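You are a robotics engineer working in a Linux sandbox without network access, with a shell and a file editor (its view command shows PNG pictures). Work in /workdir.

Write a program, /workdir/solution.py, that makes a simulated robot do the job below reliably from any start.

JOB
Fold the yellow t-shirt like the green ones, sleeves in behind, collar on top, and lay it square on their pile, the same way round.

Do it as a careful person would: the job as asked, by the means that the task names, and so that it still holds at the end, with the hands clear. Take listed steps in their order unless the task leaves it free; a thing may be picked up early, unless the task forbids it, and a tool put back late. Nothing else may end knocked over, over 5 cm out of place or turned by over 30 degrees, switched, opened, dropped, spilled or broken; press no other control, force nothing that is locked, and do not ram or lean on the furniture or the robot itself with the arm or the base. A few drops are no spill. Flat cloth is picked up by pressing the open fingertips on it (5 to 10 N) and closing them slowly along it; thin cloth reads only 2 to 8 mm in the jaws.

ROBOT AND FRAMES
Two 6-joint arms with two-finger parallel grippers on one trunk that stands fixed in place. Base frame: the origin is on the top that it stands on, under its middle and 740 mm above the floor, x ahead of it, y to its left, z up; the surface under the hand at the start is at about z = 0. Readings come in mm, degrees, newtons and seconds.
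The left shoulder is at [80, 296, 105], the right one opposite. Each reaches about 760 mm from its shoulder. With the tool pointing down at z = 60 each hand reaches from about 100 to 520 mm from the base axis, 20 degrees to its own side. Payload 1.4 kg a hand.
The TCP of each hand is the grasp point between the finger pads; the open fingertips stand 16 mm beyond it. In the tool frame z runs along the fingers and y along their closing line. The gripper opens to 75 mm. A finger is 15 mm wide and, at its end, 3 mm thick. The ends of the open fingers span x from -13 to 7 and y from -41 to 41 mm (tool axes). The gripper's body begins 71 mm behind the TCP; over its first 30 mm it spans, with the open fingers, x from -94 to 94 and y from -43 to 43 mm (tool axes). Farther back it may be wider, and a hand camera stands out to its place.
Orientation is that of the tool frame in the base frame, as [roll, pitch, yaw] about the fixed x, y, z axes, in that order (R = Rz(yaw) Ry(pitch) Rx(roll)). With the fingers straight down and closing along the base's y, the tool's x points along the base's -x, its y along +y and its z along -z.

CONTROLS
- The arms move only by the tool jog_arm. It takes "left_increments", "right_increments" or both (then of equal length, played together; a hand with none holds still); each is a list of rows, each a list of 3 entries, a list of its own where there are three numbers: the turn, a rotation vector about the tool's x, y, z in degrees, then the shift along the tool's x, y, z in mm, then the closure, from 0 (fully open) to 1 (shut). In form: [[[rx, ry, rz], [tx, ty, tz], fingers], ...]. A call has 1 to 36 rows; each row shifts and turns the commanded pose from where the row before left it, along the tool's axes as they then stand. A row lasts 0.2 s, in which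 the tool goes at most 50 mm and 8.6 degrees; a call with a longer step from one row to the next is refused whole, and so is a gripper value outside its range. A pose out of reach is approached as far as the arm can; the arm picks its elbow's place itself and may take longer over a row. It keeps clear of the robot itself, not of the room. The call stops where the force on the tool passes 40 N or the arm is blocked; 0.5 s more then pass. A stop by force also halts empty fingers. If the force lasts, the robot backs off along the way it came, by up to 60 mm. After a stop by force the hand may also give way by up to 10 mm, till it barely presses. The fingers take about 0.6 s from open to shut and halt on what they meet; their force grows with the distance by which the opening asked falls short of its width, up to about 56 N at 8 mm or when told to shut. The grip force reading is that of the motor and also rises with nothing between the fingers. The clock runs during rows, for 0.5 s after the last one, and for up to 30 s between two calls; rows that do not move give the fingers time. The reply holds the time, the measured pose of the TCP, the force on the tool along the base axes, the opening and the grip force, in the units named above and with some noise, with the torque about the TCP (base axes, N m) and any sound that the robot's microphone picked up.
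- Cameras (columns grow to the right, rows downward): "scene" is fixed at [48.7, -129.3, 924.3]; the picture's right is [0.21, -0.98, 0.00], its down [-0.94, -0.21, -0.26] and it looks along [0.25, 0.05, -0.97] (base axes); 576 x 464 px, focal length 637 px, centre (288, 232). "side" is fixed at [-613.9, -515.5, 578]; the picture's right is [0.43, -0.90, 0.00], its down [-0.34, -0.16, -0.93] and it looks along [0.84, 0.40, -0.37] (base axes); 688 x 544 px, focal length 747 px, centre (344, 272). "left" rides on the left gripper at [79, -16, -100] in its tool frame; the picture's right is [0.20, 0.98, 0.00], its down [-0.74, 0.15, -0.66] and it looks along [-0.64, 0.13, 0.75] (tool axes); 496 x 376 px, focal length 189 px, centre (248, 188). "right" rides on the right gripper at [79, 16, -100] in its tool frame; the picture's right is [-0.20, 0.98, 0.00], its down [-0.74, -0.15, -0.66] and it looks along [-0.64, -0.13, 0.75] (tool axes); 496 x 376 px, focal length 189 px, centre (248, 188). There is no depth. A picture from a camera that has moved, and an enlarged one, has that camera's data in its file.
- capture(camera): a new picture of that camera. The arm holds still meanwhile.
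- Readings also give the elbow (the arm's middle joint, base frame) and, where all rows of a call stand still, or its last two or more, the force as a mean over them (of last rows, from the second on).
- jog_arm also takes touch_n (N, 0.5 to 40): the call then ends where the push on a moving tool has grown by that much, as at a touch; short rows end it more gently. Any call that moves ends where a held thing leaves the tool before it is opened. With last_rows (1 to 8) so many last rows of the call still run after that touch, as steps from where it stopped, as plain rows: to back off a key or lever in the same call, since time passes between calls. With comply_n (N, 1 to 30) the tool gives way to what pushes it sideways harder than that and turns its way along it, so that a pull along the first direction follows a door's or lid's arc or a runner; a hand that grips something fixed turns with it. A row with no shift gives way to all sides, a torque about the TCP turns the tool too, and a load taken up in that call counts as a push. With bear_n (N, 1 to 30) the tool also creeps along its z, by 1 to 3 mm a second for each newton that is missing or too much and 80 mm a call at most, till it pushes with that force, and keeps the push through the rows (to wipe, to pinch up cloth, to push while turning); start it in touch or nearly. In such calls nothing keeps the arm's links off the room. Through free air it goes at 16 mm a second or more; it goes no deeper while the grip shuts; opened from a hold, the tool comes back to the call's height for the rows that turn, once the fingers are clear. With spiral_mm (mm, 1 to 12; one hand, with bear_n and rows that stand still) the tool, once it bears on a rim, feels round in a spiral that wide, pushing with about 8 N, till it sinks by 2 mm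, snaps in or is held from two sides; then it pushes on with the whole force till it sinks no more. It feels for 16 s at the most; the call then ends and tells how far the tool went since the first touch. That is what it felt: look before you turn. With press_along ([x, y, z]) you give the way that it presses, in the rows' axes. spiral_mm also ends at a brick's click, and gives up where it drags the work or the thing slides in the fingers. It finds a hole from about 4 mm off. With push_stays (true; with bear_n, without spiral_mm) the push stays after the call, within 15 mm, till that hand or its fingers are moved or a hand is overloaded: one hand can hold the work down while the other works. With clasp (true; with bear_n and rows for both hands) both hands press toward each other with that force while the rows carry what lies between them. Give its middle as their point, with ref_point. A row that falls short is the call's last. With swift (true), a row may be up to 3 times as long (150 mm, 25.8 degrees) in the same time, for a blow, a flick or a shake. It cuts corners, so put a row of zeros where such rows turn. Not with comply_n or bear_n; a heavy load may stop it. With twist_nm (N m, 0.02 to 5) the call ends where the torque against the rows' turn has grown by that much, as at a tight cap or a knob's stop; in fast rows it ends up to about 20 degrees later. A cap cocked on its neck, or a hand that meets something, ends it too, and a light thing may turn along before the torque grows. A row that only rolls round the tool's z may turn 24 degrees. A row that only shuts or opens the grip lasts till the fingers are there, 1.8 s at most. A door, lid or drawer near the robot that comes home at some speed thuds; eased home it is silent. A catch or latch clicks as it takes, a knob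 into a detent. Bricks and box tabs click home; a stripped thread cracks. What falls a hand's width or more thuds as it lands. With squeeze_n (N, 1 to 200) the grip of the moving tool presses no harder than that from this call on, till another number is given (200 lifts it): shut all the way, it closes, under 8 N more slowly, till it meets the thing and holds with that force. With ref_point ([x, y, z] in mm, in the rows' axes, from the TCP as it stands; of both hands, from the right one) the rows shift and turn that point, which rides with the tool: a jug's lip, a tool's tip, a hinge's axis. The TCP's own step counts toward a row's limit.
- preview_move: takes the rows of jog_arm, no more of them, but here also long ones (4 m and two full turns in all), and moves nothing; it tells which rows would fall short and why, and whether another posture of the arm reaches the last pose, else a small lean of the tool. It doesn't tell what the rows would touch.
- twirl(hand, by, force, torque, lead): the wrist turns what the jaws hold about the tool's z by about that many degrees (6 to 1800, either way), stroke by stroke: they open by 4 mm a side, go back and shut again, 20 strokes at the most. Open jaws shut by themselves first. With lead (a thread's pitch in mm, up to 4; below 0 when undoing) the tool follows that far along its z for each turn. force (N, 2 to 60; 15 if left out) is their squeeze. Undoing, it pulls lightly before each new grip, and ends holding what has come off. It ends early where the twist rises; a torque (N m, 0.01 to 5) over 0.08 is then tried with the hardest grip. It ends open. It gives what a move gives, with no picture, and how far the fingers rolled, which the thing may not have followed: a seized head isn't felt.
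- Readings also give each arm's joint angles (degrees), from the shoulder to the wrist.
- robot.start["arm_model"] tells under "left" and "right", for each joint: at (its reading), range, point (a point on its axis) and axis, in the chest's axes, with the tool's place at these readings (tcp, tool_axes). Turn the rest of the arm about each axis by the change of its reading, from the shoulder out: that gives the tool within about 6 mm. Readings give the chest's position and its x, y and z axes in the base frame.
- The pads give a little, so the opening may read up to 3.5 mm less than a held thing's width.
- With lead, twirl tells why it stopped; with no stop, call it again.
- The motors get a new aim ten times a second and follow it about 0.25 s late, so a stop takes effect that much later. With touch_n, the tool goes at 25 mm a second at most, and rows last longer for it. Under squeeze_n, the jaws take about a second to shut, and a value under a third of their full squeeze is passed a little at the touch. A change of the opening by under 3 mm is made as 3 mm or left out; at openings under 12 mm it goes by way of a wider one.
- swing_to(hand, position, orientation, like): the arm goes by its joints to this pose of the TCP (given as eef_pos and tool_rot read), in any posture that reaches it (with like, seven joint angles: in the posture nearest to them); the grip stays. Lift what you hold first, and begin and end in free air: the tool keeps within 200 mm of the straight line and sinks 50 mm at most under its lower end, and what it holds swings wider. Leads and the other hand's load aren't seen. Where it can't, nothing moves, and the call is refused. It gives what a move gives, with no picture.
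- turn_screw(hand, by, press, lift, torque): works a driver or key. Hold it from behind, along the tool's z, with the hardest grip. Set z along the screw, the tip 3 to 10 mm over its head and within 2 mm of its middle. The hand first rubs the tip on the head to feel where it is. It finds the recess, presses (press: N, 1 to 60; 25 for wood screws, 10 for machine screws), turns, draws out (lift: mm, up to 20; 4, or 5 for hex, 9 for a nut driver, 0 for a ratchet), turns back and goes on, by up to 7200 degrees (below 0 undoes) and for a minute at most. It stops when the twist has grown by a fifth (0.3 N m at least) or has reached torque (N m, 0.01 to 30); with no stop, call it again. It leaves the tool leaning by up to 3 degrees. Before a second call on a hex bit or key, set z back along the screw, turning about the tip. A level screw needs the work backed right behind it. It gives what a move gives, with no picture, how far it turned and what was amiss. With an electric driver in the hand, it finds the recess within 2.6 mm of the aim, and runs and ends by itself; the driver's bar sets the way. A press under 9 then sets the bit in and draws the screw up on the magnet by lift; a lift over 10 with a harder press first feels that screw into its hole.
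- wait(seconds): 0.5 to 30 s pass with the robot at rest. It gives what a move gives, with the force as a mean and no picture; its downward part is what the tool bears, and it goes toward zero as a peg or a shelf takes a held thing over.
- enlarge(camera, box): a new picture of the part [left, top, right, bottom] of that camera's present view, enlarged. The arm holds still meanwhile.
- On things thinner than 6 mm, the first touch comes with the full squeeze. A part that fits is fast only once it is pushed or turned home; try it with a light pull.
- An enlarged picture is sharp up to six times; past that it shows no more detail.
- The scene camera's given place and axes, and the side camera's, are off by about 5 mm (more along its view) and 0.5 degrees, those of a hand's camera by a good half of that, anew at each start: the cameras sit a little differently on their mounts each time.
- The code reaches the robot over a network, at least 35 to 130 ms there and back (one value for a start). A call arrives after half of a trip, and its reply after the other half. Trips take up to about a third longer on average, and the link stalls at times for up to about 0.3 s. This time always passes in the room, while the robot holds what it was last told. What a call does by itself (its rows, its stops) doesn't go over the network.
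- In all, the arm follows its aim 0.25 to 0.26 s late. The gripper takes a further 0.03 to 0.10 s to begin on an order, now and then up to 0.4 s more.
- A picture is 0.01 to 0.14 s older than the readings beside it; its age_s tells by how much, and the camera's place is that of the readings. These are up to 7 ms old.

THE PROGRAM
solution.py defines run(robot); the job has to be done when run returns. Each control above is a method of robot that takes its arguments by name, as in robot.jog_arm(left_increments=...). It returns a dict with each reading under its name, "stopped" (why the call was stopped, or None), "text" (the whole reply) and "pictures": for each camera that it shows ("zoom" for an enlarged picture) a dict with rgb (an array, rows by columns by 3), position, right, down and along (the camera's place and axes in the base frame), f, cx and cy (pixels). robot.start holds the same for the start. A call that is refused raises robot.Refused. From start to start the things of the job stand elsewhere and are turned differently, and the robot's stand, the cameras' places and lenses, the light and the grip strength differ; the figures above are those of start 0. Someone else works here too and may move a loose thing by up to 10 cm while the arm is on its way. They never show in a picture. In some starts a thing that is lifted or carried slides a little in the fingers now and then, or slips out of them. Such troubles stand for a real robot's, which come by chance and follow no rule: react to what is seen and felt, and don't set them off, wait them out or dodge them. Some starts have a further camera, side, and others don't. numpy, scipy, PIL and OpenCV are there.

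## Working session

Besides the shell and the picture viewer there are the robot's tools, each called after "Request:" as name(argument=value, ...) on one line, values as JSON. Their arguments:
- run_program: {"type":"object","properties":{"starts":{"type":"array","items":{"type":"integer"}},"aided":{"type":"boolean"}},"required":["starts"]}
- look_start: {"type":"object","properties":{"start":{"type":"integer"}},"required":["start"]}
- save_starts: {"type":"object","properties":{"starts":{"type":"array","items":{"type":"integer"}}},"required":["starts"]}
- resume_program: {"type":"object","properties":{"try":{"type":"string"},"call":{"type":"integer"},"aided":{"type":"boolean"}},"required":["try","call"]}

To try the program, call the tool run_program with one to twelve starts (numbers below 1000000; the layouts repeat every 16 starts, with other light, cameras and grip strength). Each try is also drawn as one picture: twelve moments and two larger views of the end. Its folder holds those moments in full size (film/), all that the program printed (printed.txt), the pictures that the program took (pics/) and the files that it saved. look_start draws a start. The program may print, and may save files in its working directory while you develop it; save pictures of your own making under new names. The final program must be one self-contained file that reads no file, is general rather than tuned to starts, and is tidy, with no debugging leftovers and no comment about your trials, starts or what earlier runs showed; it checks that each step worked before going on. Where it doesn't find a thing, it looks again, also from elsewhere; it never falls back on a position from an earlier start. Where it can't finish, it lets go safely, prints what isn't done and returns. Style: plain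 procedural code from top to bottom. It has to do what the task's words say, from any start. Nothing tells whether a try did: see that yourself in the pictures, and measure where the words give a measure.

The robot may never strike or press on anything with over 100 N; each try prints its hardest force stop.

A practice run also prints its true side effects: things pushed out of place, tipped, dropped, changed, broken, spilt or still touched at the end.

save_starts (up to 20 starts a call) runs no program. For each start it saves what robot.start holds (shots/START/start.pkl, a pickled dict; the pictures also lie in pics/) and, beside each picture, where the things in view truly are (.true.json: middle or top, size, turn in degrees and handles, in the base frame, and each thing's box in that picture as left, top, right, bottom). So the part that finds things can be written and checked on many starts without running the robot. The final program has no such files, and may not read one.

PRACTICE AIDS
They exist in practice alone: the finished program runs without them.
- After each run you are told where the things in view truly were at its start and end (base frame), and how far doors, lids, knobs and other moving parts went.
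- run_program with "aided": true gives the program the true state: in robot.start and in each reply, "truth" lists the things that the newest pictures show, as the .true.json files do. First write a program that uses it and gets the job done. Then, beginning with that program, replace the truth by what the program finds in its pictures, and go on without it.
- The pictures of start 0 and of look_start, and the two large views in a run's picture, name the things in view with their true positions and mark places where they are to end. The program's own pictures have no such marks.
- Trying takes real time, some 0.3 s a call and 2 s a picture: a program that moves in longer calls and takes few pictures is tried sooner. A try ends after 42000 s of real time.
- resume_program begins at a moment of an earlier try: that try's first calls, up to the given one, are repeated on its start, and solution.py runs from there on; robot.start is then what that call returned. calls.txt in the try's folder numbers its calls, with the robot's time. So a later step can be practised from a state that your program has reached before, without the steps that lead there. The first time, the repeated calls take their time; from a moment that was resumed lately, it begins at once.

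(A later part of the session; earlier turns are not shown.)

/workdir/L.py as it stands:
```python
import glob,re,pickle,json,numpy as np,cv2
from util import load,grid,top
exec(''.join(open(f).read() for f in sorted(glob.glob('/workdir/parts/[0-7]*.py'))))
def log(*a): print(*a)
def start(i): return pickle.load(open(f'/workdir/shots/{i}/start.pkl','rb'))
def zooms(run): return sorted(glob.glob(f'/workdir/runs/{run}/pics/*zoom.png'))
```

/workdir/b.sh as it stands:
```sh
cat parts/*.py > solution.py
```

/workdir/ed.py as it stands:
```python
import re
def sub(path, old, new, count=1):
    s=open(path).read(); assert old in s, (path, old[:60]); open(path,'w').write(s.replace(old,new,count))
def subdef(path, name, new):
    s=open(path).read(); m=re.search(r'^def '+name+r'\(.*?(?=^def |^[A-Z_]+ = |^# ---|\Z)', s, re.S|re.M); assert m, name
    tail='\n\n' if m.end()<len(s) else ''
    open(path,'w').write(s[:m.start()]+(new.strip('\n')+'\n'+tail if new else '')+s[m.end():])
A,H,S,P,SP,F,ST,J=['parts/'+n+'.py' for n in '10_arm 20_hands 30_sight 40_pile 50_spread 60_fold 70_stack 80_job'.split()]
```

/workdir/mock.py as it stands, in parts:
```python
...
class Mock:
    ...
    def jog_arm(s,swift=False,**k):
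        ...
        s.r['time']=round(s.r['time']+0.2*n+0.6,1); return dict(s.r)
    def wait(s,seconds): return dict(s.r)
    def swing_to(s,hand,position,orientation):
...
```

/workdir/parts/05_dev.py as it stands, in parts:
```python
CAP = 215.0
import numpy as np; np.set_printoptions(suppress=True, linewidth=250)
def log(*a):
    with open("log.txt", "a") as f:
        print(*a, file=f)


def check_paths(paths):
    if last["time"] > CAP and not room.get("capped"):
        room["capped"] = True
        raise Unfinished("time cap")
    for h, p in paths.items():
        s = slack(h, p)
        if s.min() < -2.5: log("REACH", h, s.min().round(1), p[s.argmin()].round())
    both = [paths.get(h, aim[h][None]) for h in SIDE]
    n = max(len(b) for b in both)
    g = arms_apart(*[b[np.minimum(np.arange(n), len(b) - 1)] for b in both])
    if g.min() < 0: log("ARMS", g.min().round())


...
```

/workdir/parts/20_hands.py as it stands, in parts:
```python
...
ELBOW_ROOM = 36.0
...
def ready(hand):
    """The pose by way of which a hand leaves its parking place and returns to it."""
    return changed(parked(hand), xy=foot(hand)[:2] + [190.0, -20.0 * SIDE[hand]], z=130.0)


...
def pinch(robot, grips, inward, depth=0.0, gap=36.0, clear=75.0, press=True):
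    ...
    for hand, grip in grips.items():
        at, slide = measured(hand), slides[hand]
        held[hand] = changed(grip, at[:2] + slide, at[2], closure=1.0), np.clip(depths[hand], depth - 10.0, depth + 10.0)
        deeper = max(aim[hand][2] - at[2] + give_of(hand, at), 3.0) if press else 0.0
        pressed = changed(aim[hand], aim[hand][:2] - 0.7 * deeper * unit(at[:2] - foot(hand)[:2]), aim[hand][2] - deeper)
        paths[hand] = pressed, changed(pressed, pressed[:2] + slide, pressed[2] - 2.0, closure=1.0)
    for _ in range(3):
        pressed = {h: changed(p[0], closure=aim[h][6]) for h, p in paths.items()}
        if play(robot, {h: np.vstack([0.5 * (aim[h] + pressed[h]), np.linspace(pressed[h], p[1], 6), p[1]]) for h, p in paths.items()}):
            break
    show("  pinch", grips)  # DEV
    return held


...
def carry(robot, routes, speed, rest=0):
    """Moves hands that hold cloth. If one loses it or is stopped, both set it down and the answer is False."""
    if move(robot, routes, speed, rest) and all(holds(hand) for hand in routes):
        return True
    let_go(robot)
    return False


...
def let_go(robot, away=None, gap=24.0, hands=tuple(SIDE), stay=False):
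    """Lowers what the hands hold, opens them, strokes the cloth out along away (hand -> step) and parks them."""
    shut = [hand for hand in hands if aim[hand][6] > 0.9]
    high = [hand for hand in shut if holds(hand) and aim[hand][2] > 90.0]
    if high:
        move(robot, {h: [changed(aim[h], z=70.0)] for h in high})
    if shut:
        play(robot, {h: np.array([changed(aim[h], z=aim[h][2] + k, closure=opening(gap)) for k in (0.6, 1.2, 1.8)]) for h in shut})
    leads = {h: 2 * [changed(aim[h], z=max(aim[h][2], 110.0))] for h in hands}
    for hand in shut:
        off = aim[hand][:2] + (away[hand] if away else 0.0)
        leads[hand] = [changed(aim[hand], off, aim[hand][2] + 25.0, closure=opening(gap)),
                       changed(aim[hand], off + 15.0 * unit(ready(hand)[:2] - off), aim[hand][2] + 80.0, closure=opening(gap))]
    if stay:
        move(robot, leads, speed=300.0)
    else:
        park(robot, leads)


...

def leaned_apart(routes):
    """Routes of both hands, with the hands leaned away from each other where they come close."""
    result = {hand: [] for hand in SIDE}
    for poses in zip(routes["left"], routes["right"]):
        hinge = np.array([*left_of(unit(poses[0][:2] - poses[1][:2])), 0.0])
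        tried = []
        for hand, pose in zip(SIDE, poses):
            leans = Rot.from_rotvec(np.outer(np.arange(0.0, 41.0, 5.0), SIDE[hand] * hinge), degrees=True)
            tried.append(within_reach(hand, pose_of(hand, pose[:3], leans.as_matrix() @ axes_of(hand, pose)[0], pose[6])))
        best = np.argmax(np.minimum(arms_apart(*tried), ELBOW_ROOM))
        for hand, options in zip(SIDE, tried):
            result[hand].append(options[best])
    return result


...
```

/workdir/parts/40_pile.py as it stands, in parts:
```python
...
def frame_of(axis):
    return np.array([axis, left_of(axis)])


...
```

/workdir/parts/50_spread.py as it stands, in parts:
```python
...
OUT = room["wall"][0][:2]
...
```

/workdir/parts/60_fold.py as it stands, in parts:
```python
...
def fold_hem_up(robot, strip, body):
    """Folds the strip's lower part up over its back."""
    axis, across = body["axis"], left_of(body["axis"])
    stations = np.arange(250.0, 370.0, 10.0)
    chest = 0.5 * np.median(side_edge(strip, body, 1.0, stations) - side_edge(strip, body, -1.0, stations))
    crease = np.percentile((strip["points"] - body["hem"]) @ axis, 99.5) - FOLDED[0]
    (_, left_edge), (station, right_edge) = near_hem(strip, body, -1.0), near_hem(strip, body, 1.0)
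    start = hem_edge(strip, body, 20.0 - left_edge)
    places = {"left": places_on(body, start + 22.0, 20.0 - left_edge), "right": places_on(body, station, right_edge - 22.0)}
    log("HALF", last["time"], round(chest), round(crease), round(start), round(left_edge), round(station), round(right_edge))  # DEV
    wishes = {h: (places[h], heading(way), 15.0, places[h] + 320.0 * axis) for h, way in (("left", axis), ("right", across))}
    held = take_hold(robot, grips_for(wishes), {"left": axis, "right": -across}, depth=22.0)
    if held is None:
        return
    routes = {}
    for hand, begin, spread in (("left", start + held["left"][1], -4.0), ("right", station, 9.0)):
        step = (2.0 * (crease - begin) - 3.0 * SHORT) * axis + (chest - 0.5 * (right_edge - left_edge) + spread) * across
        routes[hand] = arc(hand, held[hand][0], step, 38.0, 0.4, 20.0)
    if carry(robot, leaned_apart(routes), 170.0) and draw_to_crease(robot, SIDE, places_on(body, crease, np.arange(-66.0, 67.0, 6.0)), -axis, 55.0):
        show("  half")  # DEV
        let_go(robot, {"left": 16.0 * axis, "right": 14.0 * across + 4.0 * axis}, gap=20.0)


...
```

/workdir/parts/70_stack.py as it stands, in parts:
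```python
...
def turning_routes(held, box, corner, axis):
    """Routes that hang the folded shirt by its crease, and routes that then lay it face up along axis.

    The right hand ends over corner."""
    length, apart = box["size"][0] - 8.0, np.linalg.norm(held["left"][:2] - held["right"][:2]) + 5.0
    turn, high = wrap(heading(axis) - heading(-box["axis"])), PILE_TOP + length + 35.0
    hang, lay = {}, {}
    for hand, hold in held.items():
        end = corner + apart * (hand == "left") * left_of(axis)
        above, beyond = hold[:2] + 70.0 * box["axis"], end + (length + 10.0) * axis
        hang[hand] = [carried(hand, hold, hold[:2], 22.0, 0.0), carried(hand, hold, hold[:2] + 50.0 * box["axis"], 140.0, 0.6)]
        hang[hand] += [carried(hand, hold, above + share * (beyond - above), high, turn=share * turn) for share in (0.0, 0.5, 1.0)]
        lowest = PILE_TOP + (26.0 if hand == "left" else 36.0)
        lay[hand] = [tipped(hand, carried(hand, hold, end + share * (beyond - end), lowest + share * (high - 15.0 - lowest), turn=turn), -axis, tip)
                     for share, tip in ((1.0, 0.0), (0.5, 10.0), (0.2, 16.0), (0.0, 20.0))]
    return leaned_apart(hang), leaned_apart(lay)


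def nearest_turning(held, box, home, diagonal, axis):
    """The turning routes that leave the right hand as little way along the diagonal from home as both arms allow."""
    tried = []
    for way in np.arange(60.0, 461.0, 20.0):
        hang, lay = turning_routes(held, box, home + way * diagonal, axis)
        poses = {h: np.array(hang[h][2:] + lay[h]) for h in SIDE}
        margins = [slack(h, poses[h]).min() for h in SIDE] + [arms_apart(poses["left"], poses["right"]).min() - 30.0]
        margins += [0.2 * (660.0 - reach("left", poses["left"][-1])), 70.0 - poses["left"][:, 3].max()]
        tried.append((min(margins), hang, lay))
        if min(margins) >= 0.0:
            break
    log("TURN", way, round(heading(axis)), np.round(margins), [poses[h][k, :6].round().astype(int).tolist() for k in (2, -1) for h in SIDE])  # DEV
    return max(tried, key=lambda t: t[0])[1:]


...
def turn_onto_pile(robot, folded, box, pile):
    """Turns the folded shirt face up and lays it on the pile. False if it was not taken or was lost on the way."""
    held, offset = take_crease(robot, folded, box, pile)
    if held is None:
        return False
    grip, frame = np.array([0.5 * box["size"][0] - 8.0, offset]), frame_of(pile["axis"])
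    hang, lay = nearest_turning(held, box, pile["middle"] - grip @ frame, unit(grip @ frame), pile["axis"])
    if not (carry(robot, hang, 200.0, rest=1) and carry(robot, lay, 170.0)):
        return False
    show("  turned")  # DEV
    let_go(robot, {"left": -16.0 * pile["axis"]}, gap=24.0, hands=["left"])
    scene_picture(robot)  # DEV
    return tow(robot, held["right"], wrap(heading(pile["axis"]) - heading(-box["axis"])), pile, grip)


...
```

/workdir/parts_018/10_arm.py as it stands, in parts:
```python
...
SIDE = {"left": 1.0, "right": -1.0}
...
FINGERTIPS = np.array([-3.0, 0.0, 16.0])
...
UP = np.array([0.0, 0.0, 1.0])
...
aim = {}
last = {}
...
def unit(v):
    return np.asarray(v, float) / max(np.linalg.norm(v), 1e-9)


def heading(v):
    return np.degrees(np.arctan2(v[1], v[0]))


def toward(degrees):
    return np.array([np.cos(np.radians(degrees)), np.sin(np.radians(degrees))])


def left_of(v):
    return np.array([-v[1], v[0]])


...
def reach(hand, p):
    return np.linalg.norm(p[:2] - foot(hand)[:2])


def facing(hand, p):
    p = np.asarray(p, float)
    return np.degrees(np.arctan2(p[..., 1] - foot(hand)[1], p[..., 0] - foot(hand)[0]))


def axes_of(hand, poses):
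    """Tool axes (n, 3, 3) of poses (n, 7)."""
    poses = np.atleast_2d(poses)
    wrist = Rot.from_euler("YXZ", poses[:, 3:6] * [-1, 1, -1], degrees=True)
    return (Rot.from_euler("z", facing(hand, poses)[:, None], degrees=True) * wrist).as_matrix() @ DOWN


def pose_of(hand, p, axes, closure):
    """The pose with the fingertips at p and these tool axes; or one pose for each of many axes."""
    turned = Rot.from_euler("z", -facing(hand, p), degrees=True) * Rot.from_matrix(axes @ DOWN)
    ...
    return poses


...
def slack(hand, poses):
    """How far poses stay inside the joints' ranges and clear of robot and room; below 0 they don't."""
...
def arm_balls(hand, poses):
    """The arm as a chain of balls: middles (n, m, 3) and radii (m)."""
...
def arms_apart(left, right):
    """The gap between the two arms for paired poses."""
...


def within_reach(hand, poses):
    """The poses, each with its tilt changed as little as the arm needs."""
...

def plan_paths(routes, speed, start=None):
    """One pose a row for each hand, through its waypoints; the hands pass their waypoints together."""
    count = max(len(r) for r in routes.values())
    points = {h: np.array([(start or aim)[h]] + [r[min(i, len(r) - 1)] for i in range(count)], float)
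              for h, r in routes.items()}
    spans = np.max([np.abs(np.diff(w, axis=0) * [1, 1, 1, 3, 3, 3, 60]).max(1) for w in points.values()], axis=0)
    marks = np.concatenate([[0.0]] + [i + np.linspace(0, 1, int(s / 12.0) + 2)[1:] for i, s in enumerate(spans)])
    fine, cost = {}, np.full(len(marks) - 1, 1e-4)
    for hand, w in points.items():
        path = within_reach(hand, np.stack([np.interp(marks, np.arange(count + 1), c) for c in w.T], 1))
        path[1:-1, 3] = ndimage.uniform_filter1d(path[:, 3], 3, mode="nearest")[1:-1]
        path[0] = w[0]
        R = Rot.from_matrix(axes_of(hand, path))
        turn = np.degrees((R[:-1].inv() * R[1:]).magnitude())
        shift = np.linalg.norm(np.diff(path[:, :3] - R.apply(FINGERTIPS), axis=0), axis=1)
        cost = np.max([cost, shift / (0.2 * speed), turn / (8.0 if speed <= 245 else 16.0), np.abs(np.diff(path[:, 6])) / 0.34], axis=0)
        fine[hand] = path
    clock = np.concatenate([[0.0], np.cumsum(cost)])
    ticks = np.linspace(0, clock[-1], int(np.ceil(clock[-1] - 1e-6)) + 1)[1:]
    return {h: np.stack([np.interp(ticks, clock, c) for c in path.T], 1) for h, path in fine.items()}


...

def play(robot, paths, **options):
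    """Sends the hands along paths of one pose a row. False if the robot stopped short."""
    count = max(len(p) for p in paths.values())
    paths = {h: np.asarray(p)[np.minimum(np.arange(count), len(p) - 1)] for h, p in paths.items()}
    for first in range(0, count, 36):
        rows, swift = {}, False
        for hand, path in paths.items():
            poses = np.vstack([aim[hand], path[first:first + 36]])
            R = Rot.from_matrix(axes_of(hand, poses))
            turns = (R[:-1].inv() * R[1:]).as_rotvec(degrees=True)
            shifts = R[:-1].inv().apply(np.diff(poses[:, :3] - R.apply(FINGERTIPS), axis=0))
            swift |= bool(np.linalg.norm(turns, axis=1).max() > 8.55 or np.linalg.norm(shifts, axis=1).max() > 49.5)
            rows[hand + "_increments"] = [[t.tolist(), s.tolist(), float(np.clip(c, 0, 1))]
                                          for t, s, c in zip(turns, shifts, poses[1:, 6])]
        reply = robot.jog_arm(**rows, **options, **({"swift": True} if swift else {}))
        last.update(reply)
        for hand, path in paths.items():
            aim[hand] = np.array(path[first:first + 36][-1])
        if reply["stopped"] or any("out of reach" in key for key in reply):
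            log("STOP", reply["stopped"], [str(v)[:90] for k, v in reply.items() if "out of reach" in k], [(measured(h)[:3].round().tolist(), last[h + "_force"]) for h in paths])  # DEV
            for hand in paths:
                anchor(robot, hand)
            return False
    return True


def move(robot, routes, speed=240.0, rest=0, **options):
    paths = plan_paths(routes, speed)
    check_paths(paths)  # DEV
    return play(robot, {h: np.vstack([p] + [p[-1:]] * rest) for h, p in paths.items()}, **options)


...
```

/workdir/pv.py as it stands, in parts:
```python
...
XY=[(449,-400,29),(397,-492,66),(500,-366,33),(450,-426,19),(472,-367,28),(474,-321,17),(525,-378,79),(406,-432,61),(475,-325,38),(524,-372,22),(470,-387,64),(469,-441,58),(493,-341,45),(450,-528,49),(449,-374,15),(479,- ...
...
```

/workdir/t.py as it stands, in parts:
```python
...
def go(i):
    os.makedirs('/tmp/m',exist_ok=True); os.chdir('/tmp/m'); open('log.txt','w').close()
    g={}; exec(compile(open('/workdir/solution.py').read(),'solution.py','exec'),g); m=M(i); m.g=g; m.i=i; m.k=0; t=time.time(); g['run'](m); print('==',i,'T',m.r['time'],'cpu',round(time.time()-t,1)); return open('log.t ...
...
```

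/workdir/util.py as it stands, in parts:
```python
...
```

```bash
cd /workdir && grep -h "STOP" runs/01[678]_start*/log.txt | grep -v "held thing" | cut -c1-260 | head -20; python - <<'E'
from L import *
import L
from pv import XY
held={'left':np.array([230,68,3,25,4,-8,1.]),'right':np.array([324,-45,3,0,25,89,1.])}
box={'axis':-OUT,'size':np.array([226,176.])}
grip=np.array([105,72.])
N='cam body cuff motor tip mid u1 u2 u3 elbow f1 f2 f3 wrist'.split()
for k,way in ((6,200),(1,200),(10,140)):
    x,y,a=XY[k]; axis=toward(a); fr=frame_of(axis); home=np.array([x,y])-grip@fr; print(k,XY[k])
    hang,lay=turning_routes(held,box,home+way*unit(grip@fr),axis)
    poses={h:np.array(hang[h][2:]+lay[h]) for h in SIDE}
    A,ra=arm_balls('left',poses['left']); B,rb=arm_balls('right',poses['right'])
    D=np.linalg.norm(A[:,:,None]-B[:,None],axis=3)-ra[:,None]-rb
    for i,d in enumerate(D):
        a,b=np.unravel_index(d.argmin(),d.shape); print('  ',round(d.min()),N[a],N[b],poses['left'][i,:6].round(),poses['right'][i,:6].round())
E
```

```text
STOP None ["row 2 (row 2: the arm would meet the robot's body; short by 10.0 mm and 13.0 degrees)"] [([118.0, -28.0, 69.0], [1.6, -6.1, 3.1]), ([213.0, -123.0, 67.0], [-2.3, -0.7, -3.2])]
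STOP None ['row 3 (row 3: the arm would meet the other arm; short by 50.0 mm and 10.0 degrees)'] [([264.0, -25.0, 77.0], [-6.3, -6.3, -3.0])]
STOP None ['row 1 (row 1: the arm would meet the other arm; short by 85.0 mm and 11.0 degrees)'] [([264.0, -25.0, 77.0], [-1.9, -1.5, -0.8])]
STOP stopped in row 13 (right hand): the force on the tool passed its limit at 56 N (the readings are from after the stop); the commanded pose is now the measured one [] [([357.0, 258.0, 18.0], [4.5, 0.1, -3.0]), ([534.0, 66.0, 13.0], [7.9, 7.1, 4.2])]
STOP stopped in row 6 (left hand): the force on the tool passed its limit at 59 N (the readings are from after the stop); the commanded pose is now the measured one [] [([562.0, 24.0, 17.0], [-10.6, 6.7, -1.1]), ([358.0, -204.0, 5.0], [-2.6, -1.1, -1.8])]
STOP None ['row 4 (row 4: the arm would meet the other arm; short by 10.0 mm and 0.0 degrees)'] [([460.0, 151.0, 28.0], [-6.6, -7.4, 0.0])]
STOP None ['row 31 (row 31: joint 4, 6 at its end (1 is at the shoulder); short by 18.0 mm and 4.0 deg'] [([137.0, -35.0, 37.0], [0.7, 6.7, -2.4]), ([194.0, -65.0, 29.0], [0.3, 1.0, 3.0])]
STOP None ['row 2 (row 2: joint 6 at its end (1 is at the shoulder); short by 3.0 mm and 4.0 degrees)'] [([138.0, -19.0, 85.0], [1.6, -3.5, 2.2]), ([192.0, -67.0, 68.0], [-1.8, 1.0, -3.4])]
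STOP stopped in row 6 (left hand): the force on the tool passed its limit at 48 N (the readings are from after the stop); the commanded pose is now the measured one [] [([551.0, 42.0, 13.0], [-6.5, 3.5, -1.2])]
STOP stopped in row 6 (left hand): the force on the tool passed its limit at 63 N (the readings are from after the stop); the commanded pose is now the measured one [] [([550.0, 40.0, 15.0], [-13.4, 9.5, -3.0])]
STOP None ['row 14 (row 14: the arm would meet the other arm; short by 40.0 mm and 0.0 degrees)'] [([259.0, 90.0, 65.0], [-0.6, 3.4, 2.6]), ([361.0, -59.0, 43.0], [0.7, -0.6, 2.1])]
STOP None ['row 1 (row 1: the arm would meet the other arm; short by 25.0 mm and 0.0 degrees)'] [([361.0, -58.0, 10.0], [0.6, -0.3, 4.6])]
STOP None ['row 1 (row 1: the arm would meet the other arm; short by 15.0 mm and 0.0 degrees)'] [([361.0, -58.0, 10.0], [1.4, 0.0, 5.5])]
STOP None ["row 3 (row 3: the arm can't take that pose from this posture; short by 5.0 mm and 0.0 degr"] [([556.0, 28.0, 33.0], [-4.7, 4.8, 0.1]), ([402.0, -197.0, 12.0], [0.9, -1.3, -2.6])]
STOP None ['row 3 (row 3: joint 4 at its end (1 is at the shoulder); short by 12.0 mm and 0.0 degrees)'] [([509.0, 39.0, 31.0], [-0.5, -0.2, 0.5])]
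STOP stopped in row 3 (left hand): the force on the tool passed its limit at 43 N (the readings are from after the stop); the commanded pose is now the measured one [] [([521.0, 74.0, 8.0], [-9.2, 5.7, -2.3])]
STOP None ['row 1 (row 1: the arm would meet the other arm; short by 7.0 mm and 0.0 degrees)'] [([248.0, 78.0, 24.0], [0.4, 0.9, 3.5]), ([388.0, -38.0, 26.0], [1.0, 0.0, 2.6])]
STOP None ['row 5 (row 5: the arm would meet the other arm; short by 3.0 mm and 1.0 degrees)'] [([243.0, 73.0, 8.0], [0.6, 0.5, 7.8])]
STOP None ['row 2 (row 2: the arm would meet the other arm; short by 5.0 mm and 0.0 degrees)'] [([243.0, 74.0, 8.0], [1.3, -2.0, 7.5])]
STOP None ['row 2 (row 2: the arm would meet the other arm; short by 5.0 mm and 0.0 degrees)'] [([243.0, 74.0, 8.0], [1.2, -1.1, 8.3])]
6 (525, -378, 79)
   41 body cam [181.  18. 293.  35.   1. -21.] [275. -95. 293.  30.   5.  89.]
   37 body cam [286. -20. 293.  36.   8. -24.] [407. -91. 293.  35.  17.  58.]
   39 mid cam [390. -59. 293.  46.  22. -28.] [540. -88. 293.  52.  22.  29.]
   35 mid cam [390. -59. 278.  43.  22. -28.] [540. -88. 278.  49.  22.  29.]
   29 motor f1 [ 369. -170.  172.   40.   32.  -42.] [ 518. -199.  177.   25.   23.   21.]
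   31 body cam [ 356. -238.  108.   42.   22.  -52.] [ 505. -267.  116.   14.   19.   16.]
   42 body cam [ 347. -282.   66.   47.   12.  -53.] [ 496. -311.   76.    6.   20.   11.]
1 (397, -492, 66)
   41 body cam [181.  18. 293.  35.   1. -21.] [275. -95. 293.  30.   5.  89.]
   42 body cam [259. -66. 293.  36.   8. -25.] [ 376. -154.  293.   35.   18.   58.]
   38 mid cam [ 338. -150.  293.   51.   19.  -28.] [ 477. -212.  293.   39.   20.   31.]
   37 mid cam [ 338. -150.  278.   48.   19.  -28.] [ 477. -212.  278.   36.   20.   31.]
   34 motor elbow [ 291. -255.  172.   45.   24.  -42.] [ 430. -316.  177.   16.   18.   21.]
   17 cam u1 [ 264. -317.  108.   48.   11.  -48.] [ 402. -379.  116.    3.   16.   12.]
   26 motor u2 [ 245. -359.   66.   56.   13.  -51.] [ 384. -421.   76.    1.   20.    4.]
10 (470, -387, 64)
   41 body cam [181.  18. 293.  35.   1. -21.] [275. -95. 293.  30.   5.  89.]
   42 body cam [306. -42. 293.  37.   6. -17.] [ 422. -132.  293.   36.   18.   59.]
   41 mid cam [ 431. -103.  293.   55.   10.  -17.] [ 568. -170.  293.   51.   19.   37.]
   38 mid cam [ 431. -103.  278.   52.   10.  -17.] [ 568. -170.  278.   48.   19.   37.]
   37 body cam [ 382. -205.  172.   46.   21.  -29.] [ 518. -272.  177.   22.   21.   29.]
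   38 body cam [ 352. -267.  108.   47.   13.  -37.] [ 488. -333.  116.    9.   15.   23.]
   55 motor u3 [ 332. -308.   66.   53.   15.  -40.] [ 468. -374.   76.    6.   19.   17.]
```

```bash
cd /workdir && grep -l preview runs/*/calls.txt | head; grep -h -i -m3 -E "preview|fall short|would" runs/00[1-6]*/printed.txt runs/00[1-6]*/log.txt 2>/dev/null | cut -c1-420 | head -12
```

```text
runs/002_start5/calls.txt
right hand would fall short: row 1 (row 1: joint 4 at its end (1 is at the shoulder); short by 318.0 mm and 0.0 degrees; no clear posture reaches the last pose from here) ['stopped', 'text', 'right hand would fall short', 'truth', 'pictures']
[('stopped', None), ('time', 4.0), ('right_eef_pos', [163.0, -183.7, 47.6]), ('right_tool_rot', [179.1, 0.3, -132.2]), ('right_force', [0.7, -1.8, 4.0]), ('right_ft_torque', [-0.05, 0.2, 0.03]), ('right_finger_gap', 44.8), ('right_finger_force', 0.1), ('right_joint angles', [47.6, -13.8, 0.0, 134.5, 59.1, 89.1, -0.2]), ('right_elbow', [30.9, -331.8, 361.0]), ('chest position', [0.0, -0.0, 104.9]), ('chest axes', [[1.
STOP None [('right hand out of reach, approached as far as the arm can', "row 9 (row 9: the arm would meet the robot's body; short by 6.0 mm and 0.0 degrees)")]
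STOP None [('right hand out of reach, approached as far as the arm can', "row 9 (row 9: the arm would meet the robot's body; short by 4.0 mm and 0.0 degrees)")]
STOP None [('right hand out of reach, approached as far as the arm can', "row 9 (row 9: the arm would meet the robot's body; short by 6.0 mm and 0.0 degrees)")]
STOP None [('right hand out of reach, approached as far as the arm can', "row 9 (row 9: the arm would meet the robot's body; short by 5.0 mm and 0.0 degrees)")]
STOP None [('right hand out of reach, approached as far as the arm can', "row 9 (row 9: the arm would meet the robot's body; short by 5.0 mm and 0.0 degrees)")]
```

```bash
cd /workdir && python - <<'E'
from ed import *
sub(A,'''def play(robot, paths, **options):
    """Sends the hands along paths of one pose a row. False if the robot stopped short."""''','''def rows_of(hand, path):
    """The rows that take a hand from where it is aimed through a path's poses."""
    poses = np.vstack([aim[hand], path])
    R = Rot.from_matrix(axes_of(hand, poses))
    turns = (R[:-1].inv() * R[1:]).as_rotvec(degrees=True)
    shifts = R[:-1].inv().apply(np.diff(poses[:, :3] - R.apply(FINGERTIPS), axis=0))
    return [[t.tolist(), s.tolist(), float(np.clip(c, 0, 1))] for t, s, c in zip(turns, shifts, poses[1:, 6])]


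def can_follow(robot, routes):
    """Whether the robot says that the hands would get through these routes."""
    paths = plan_paths(routes, 240.0)
    rows = {h + "_increments": rows_of(h, p[np.unique(np.linspace(0, len(p) - 1, 30).astype(int))]) for h, p in paths.items()}
    try:
        reply = robot.preview_move(**rows)
    except robot.Refused as e:
        log("PREVIEW REFUSED", e)  # DEV
        return True
    log("  preview", [(k, str(v)[:100]) for k, v in reply.items() if "fall short" in k])  # DEV
    return not any("would fall short" in key for key in reply)


def play(robot, paths):
    """Sends the hands along paths of one pose a row. False if the robot stopped short."""''')
s=open(A).read(); a=s.index('        rows, swift = {}, False'); b=s.index('        last.update(reply)')
s=s[:a]+'''        rows = {hand + "_increments": rows_of(hand, path[first:first + 36]) for hand, path in paths.items()}
        swift = any(np.linalg.norm(turn) > 8.55 or np.linalg.norm(shift) > 49.5 for some in rows.values() for turn, shift, _ in some)
        reply = robot.jog_arm(**rows, **({"swift": True} if swift else {}))
'''+s[b:]
s=s.replace('def move(robot, routes, speed=240.0, rest=0, **options):','def move(robot, routes, speed=240.0, rest=0):').replace('for h, p in paths.items()}, **options)','for h, p in paths.items()})')
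s=s.replace('def plan_paths(routes, speed, start=None):','def plan_paths(routes, speed):').replace('(start or aim)[h]','aim[h]')
open(A,'w').write(s)
subdef(H,'leaned_apart','''
def leaned_apart(routes, gap=ELBOW_ROOM):
    """Routes of both hands, with the hands leaned and spun as little as it takes to keep the arms a gap apart."""
    leans, spins = np.array([(lean, spin) for lean in np.arange(0.0, 41.0, 5.0) for spin in (0.0, -15.0, 15.0)]).T
    i, j = np.indices((len(leans), len(leans))).reshape(2, -1)
    cost = leans[i] ** 2 + leans[j] ** 2 + 2.0 * (spins[i] ** 2 + spins[j] ** 2)
    result = {hand: [] for hand in SIDE}
    for poses in zip(routes["left"], routes["right"]):
        hinge = np.array([*left_of(unit(poses[0][:2] - poses[1][:2])), 0.0])
        tried = []
        for hand, pose in zip(SIDE, poses):
            turns = Rot.from_rotvec(np.outer(leans, SIDE[hand] * hinge), degrees=True) * Rot.from_rotvec(np.outer(spins, UP), degrees=True)
            tried.append(within_reach(hand, pose_of(hand, pose[:3], turns.as_matrix() @ axes_of(hand, pose)[0], pose[6])))
        fits = np.minimum(slack("left", tried[0]), 0.0)[i] + np.minimum(slack("right", tried[1]), 0.0)[j]
        best = np.argmax(300.0 * (np.minimum(arms_apart(tried[0][i], tried[1][j]), gap) + 3.0 * fits) - cost)
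        result["left"].append(tried[0][i[best]])
        result["right"].append(tried[1][j[best]])
    return result
''')
subdef(ST,'nearest_turning','''
def nearest_turning(robot, held, box, home, diagonal, axis):
    """The turning routes that leave the right hand as little way along the diagonal from home as both arms allow."""
    tried = []
    for way in np.arange(60.0, 381.0, 20.0):
        if reach("left", home + way * diagonal + 145.0 * left_of(axis)) > 668.0 and way < 240.0:
            continue
        hang, lay = turning_routes(held, box, home + way * diagonal, axis)
        poses = {h: np.array(hang[h][2:] + lay[h]) for h in SIDE}
        margin = min([slack(h, poses[h]).min() for h in SIDE] + [arms_apart(poses["left"], poses["right"]).min() - 26.0])
        log("TURN", way, round(heading(axis)), round(margin), [poses[h][k, :6].round().astype(int).tolist() for k in (2, -1) for h in SIDE])  # DEV
        if margin >= 0.0 and can_follow(robot, {h: hang[h] + lay[h] for h in SIDE}):
            return hang, lay
        tried.append((min(margin, 0.0), hang, lay))
    return max(tried, key=lambda t: t[0])[1:]
''')
sub(ST,'nearest_turning(held, box,','nearest_turning(robot, held, box,')
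sub(F,'''    if carry(robot, leaned_apart(routes), 170.0) and''','''    routes = next((r for r in (leaned_apart(routes, gap) for gap in (40.0, 55.0, 70.0)) if can_follow(robot, r)), leaned_apart(routes))
    if carry(robot, routes, 170.0) and''')
sub('mock.py','    def wait(s,seconds)','    def preview_move(s,**k): return {}\n    def wait(s,seconds)')
sub('t.py',"os.makedirs('/tmp/m',exist_ok=True); os.chdir('/tmp/m')","os.makedirs(f'/tmp/m{i}',exist_ok=True); os.chdir(f'/tmp/m{i}')")
sub('parts/05_dev.py','if g.min() < 0: log("ARMS"','if g.min() < 22: log("ARMS"')
E
sh b.sh;  (python t.py 'REACH,ARMS,NO GRIP,UNFIN,TURN,BAD' 0 1 2 3 4 5 6 7 > /tmp/o1.txt 2>&1 & python t.py 'REACH,ARMS,NO GRIP,UNFIN,TURN,BAD' 8 9 10 11 12 13 14 15 > /tmp/o2.txt 2>&1; wait); cat /tmp/o1.txt /tmp/o2.txt | grep -v lies
```

```text
== 0 T 130.2 cpu 4.9
TURN 120.0 29 1 [[582, -171, 293, 84, 0, 20], [650, -296, 293, 59, 13, 61], [382, -281, 66, 57, 20, 1], [450, -406, 76, 15, 14, 48]]
== 1 T 132.2 cpu 5.0
TURN 220.0 66 0 [[345, -130, 293, 48, 0, -32], [475, -188, 293, 38, 12, 22], [252, -338, 66, 51, 13, -50], [382, -396, 76, 3, 19, 24]]
ARMS -8.0
== 2 T 128.2 cpu 4.8
TURN 100.0 33 0 [[605, -144, 293, 84, 0, 18], [682, -262, 293, 64, 13, 58], [414, -269, 66, 60, 20, -1], [491, -387, 76, 15, 14, 46]]
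== 3 T 128.0 cpu 4.9
TURN 180.0 19 0 [[653, -175, 293, 105, 0, 33], [699, -311, 293, 66, 9, 70], [437, -249, 66, 57, 19, 17], [483, -384, 76, 15, 14, 63]]
== 4 T 128.0 cpu 4.9
TURN 80.0 28 1 [[585, -173, 293, 84, -3, 20], [652, -300, 293, 58, 9, 62], [383, -280, 66, 58, 20, 2], [450, -407, 76, 15, 13, 49]]
== 5 T 127.2 cpu 4.9
TURN 60.0 17 0 [[605, -167, 292, 87, 0, 33], [648, -303, 292, 57, 10, 72], [389, -234, 66, 47, 19, 16], [431, -370, 76, 14, 18, 66]]
== 6 T 129.0 cpu 5.0
TURN 200.0 79 1 [[397, -60, 292, 45, 0, -35], [537, -87, 292, 51, 14, 17], [354, -282, 66, 47, 12, -53], [494, -309, 76, 7, 20, 10]]
== 7 T 132.6 cpu 5.4
TURN 160.0 61 1 [[391, -127, 293, 54, 0, -23], [515, -196, 293, 44, 16, 37], [280, -327, 66, 52, 15, -43], [404, -395, 76, 5, 19, 12]]
ARMS 14.0
== 8 T 130.2 cpu 4.9
TURN 60.0 38 2 [[549, -138, 292, 72, 0, 10], [636, -251, 292, 58, 13, 55], [370, -277, 66, 53, 20, -10], [457, -390, 76, 13, 15, 40]]
== 9 T 129.4 cpu 7.0
TURN 160.0 22 -2 [[698, -126, 293, 112, -8, 34], [753, -259, 293, 76, 5, 71], [487, -213, 66, 57, 19, 20], [542, -346, 76, 16, 13, 65]]
TURN 180.0 22 -3 [[709, -109, 293, 111, -9, 35], [764, -243, 293, 79, 5, 72], [498, -196, 66, 58, 19, 21], [553, -329, 76, 16, 13, 67]]
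TURN 200.0 22 -4 [[721, -93, 293, 111, -9, 37], [775, -226, 293, 86, 5, 74], [510, -180, 66, 55, 19, 23], [564, -313, 76, 17, 12, 69]]
TURN 220.0 22 -7 [[732, -76, 293, 111, -9, 38], [787, -210, 293, 89, 5, 75], [521, -163, 66, 54, 17, 24], [576, -296, 76, 17, 12, 71]]
TURN 240.0 22 -10 [[743, -60, 293, 111, -10, 40], [798, -193, 293, 95, 5, 76], [532, -147, 66, 53, 14, 26], [587, -280, 76, 22, 16, 74]]
TURN 260.0 22 -14 [[755, -44, 293, 110, -7, 42], [810, -177, 293, 105, 0, 62], [544, -130, 66, 51, 18, 28], [598, -264, 76, 24, 20, 77]]
TURN 280.0 22 -19 [[766, -27, 293, 112, -7, 28], [821, -160, 293, 108, 0, 63], [555, -114, 66, 51, 13, 29], [610, -247, 76, 28, 19, 79]]
TURN 300.0 22 -40 [[777, -11, 293, 112, -7, 30], [832, -144, 293, 108, 0, 64], [566, -97, 66, 52, 17, 32], [621, -231, 76, 31, 24, 82]]
TURN 320.0 22 -63 [[789, 6, 293, 111, -4, 32], [844, -127, 293, 108, 0, 65], [578, -81, 66, 51, 14, 33], [632, -214, 76, 34, 23, 83]]
TURN 340.0 22 -87 [[800, 22, 293, 111, -4, 33], [855, -111, 293, 108, 0, 66], [589, -64, 66, 51, 14, 35], [644, -198, 76, 35, 23, 85]]
TURN 360.0 22 -112 [[811, 39, 293, 108, -4, 34], [866, -94, 293, 108, 0, 67], [600, -48, 66, 50, 11, 36], [655, -181, 76, 38, 22, 86]]
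TURN 380.0 22 -138 [[823, 55, 293, 108, -4, 36], [878, -78, 293, 105, 0, 68], [612, -31, 66, 51, 16, 39], [666, -165, 76, 45, 27, 89]]
== 10 T 127.2 cpu 4.9
TURN 160.0 64 0 [[439, -86, 293, 54, 0, -19], [566, -148, 293, 53, 17, 38], [339, -291, 66, 50, 15, -40], [466, -353, 76, 7, 19, 18]]
== 11 T 131.0 cpu 5.1
TURN 200.0 58 0 [[465, -99, 292, 57, 0, -12], [586, -175, 292, 54, 18, 42], [344, -291, 66, 52, 17, -33], [465, -367, 76, 8, 18, 24]]
== 12 T 128.0 cpu 4.9
TURN 80.0 45 0 [[545, -124, 293, 72, 0, 4], [646, -225, 293, 59, 16, 51], [384, -284, 66, 57, 19, -17], [484, -385, 76, 11, 17, 36]]
== 13 T 133.6 cpu 5.1
TURN 240.0 49 0 [[513, -147, 293, 69, 0, -3], [620, -241, 293, 58, 15, 44], [362, -318, 66, 61, 18, -24], [469, -412, 76, 9, 18, 26]]
== 14 T 129.4 cpu 5.3
TURN 60.0 15 1 [[593, -228, 293, 97, -3, 31], [630, -367, 293, 55, 5, 68], [372, -286, 66, 56, 19, 15], [409, -426, 76, 14, 15, 58]]
== 15 T 128.6 cpu 5.2
TURN 100.0 50 1 [[514, -121, 292, 66, 0, -3], [623, -213, 292, 59, 15, 45], [367, -294, 66, 55, 18, -24], [477, -387, 76, 10, 18, 28]]
```

```bash
cd /workdir && python - <<'E'
from ed import *
sub(ST,'''    hang, lay = {}, {}
    for hand, hold in held.items():
        end = corner + apart * (hand == "left") * left_of(axis)
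        above, beyond = hold[:2] + 70.0 * box["axis"], end + (length + 10.0) * axis''','''    ahead = (length + 10.0) * axis
    ahead += np.clip(reach("left", corner + ahead + apart * left_of(axis)) - 730.0, 0.0, 40.0) * left_of(axis)
    hang, lay = {}, {}
    for hand, hold in held.items():
        end = corner + apart * (hand == "left") * left_of(axis)
        above, beyond = hold[:2] + 70.0 * box["axis"], end + ahead''')
sub('parts/05_dev.py','log("ARMS", g.min().round())','log("ARMS", g.min().round(), g.argmin(), n, [b[min(g.argmin(), len(b) - 1), :6].round().astype(int).tolist() for b in both])')
E
sh b.sh;  (python t.py 'REACH,ARMS,NO GRIP,UNFIN,TURN,BAD,turned,tow' 1 7 > /tmp/o1.txt 2>&1 & python t.py 'REACH,ARMS,NO GRIP,UNFIN,TURN,BAD' 9 3 14 > /tmp/o2.txt 2>&1; wait); cat /tmp/o1.txt /tmp/o2.txt | grep -v lies
```

```text
== 1 T 132.2 cpu 5.1
TURN 220.0 66 0 [[345, -130, 293, 48, 0, -32], [475, -188, 293, 38, 12, 22], [252, -338, 66, 51, 13, -50], [382, -396, 76, 3, 19, 24]]
  turned 115.2 l [252,-338,66,51,13,-50] e[0,0,0] gap 2 r [382,-396,76,3,19,24] e[0,0,0] gap 2
ARMS -8.0 0 18 [[245, -345, 122, 54, 13, -50], [382, -396, 76, 3, 19, 24]]
  tow [-51. -39.] [ 408. -554.   90.]
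  tow [0. 0.] [ 423. -617.   80.]
  tow [ 0. -0.] [ 423. -617.   62.]
== 7 T 132.6 cpu 4.9
TURN 160.0 61 1 [[391, -127, 293, 54, 0, -23], [515, -196, 293, 44, 16, 37], [280, -327, 66, 52, 15, -43], [404, -395, 76, 5, 19, 12]]
  turned 116.0 l [280,-327,66,52,15,-43] e[0,0,0] gap 2 r [404,-395,76,5,19,12] e[0,0,0] gap 2
ARMS 14.0 0 18 [[272, -333, 121, 55, 15, -43], [404, -395, 76, 5, 19, 12]]
  tow [-49. -39.] [ 411. -495.   90.]
  tow [-0. -0.] [ 421. -557.   80.]
  tow [-0. -0.] [ 421. -557.   62.]
== 9 T 128.8 cpu 5.0
TURN 160.0 22 0 [[684, -92, 293, 93, 0, 37], [739, -225, 293, 75, 10, 74], [487, -213, 66, 57, 19, 20], [542, -346, 76, 16, 13, 65]]
== 3 T 127.6 cpu 4.8
TURN 180.0 19 0 [[644, -147, 293, 93, 0, 35], [689, -282, 293, 63, 10, 73], [437, -249, 66, 57, 19, 17], [483, -384, 76, 15, 14, 63]]
== 14 T 129.2 cpu 5.2
TURN 60.0 15 0 [[588, -209, 293, 90, 0, 32], [624, -348, 293, 52, 5, 70], [372, -286, 66, 56, 19, 15], [409, -426, 76, 14, 15, 58]]
```

```bash
cd /workdir && python - <<'E'
from ed import *
sub(ST,'let_go(robot, {"left": -16.0 * pile["axis"]}, gap=24.0, hands=["left"])','let_go(robot, {"left": 16.0 * left_of(pile["axis"])}, gap=24.0, hands=["left"])')
sub(H,'off + 15.0 * unit(ready(hand)[:2] - off)','off + 30.0 * unit(ready(hand)[:2] - off)')
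sub('parts/05_dev.py','CAP = 215.0','CAP = 200.0')
E
sh b.sh;  (python t.py 'REACH,ARMS,NO GRIP,UNFIN,BAD' 1 7 6 10 > /tmp/o1.txt 2>&1 & python t.py 'REACH,ARMS,NO GRIP,UNFIN,BAD' 11 0 13 > /tmp/o2.txt 2>&1; wait); cat /tmp/o1.txt /tmp/o2.txt | grep -v lies
```

```text
== 1 T 132.0 cpu 5.0
ARMS 10.0 0 18 [[237, -318, 117, 51, 13, -50], [382, -396, 76, 3, 19, 24]]
== 7 T 132.4 cpu 4.8

== 6 T 129.0 cpu 4.6

== 10 T 127.0 cpu 4.7

== 11 T 131.0 cpu 4.9

== 0 T 130.2 cpu 4.6

== 13 T 133.4 cpu 4.8
```

```bash
cd /workdir && python - <<'E'
from ed import *
sub(ST,'{"left": 16.0 * left_of(pile["axis"])}','{"left": -40.0 * toward(facing("left", aim["left"]))}')
E
sh b.sh; python t.py 'REACH,ARMS,NO GRIP,UNFIN,BAD' 1 7 | grep -v lies
```

```text
== 1 T 131.8 cpu 4.9

== 7 T 132.4 cpu 4.7
```

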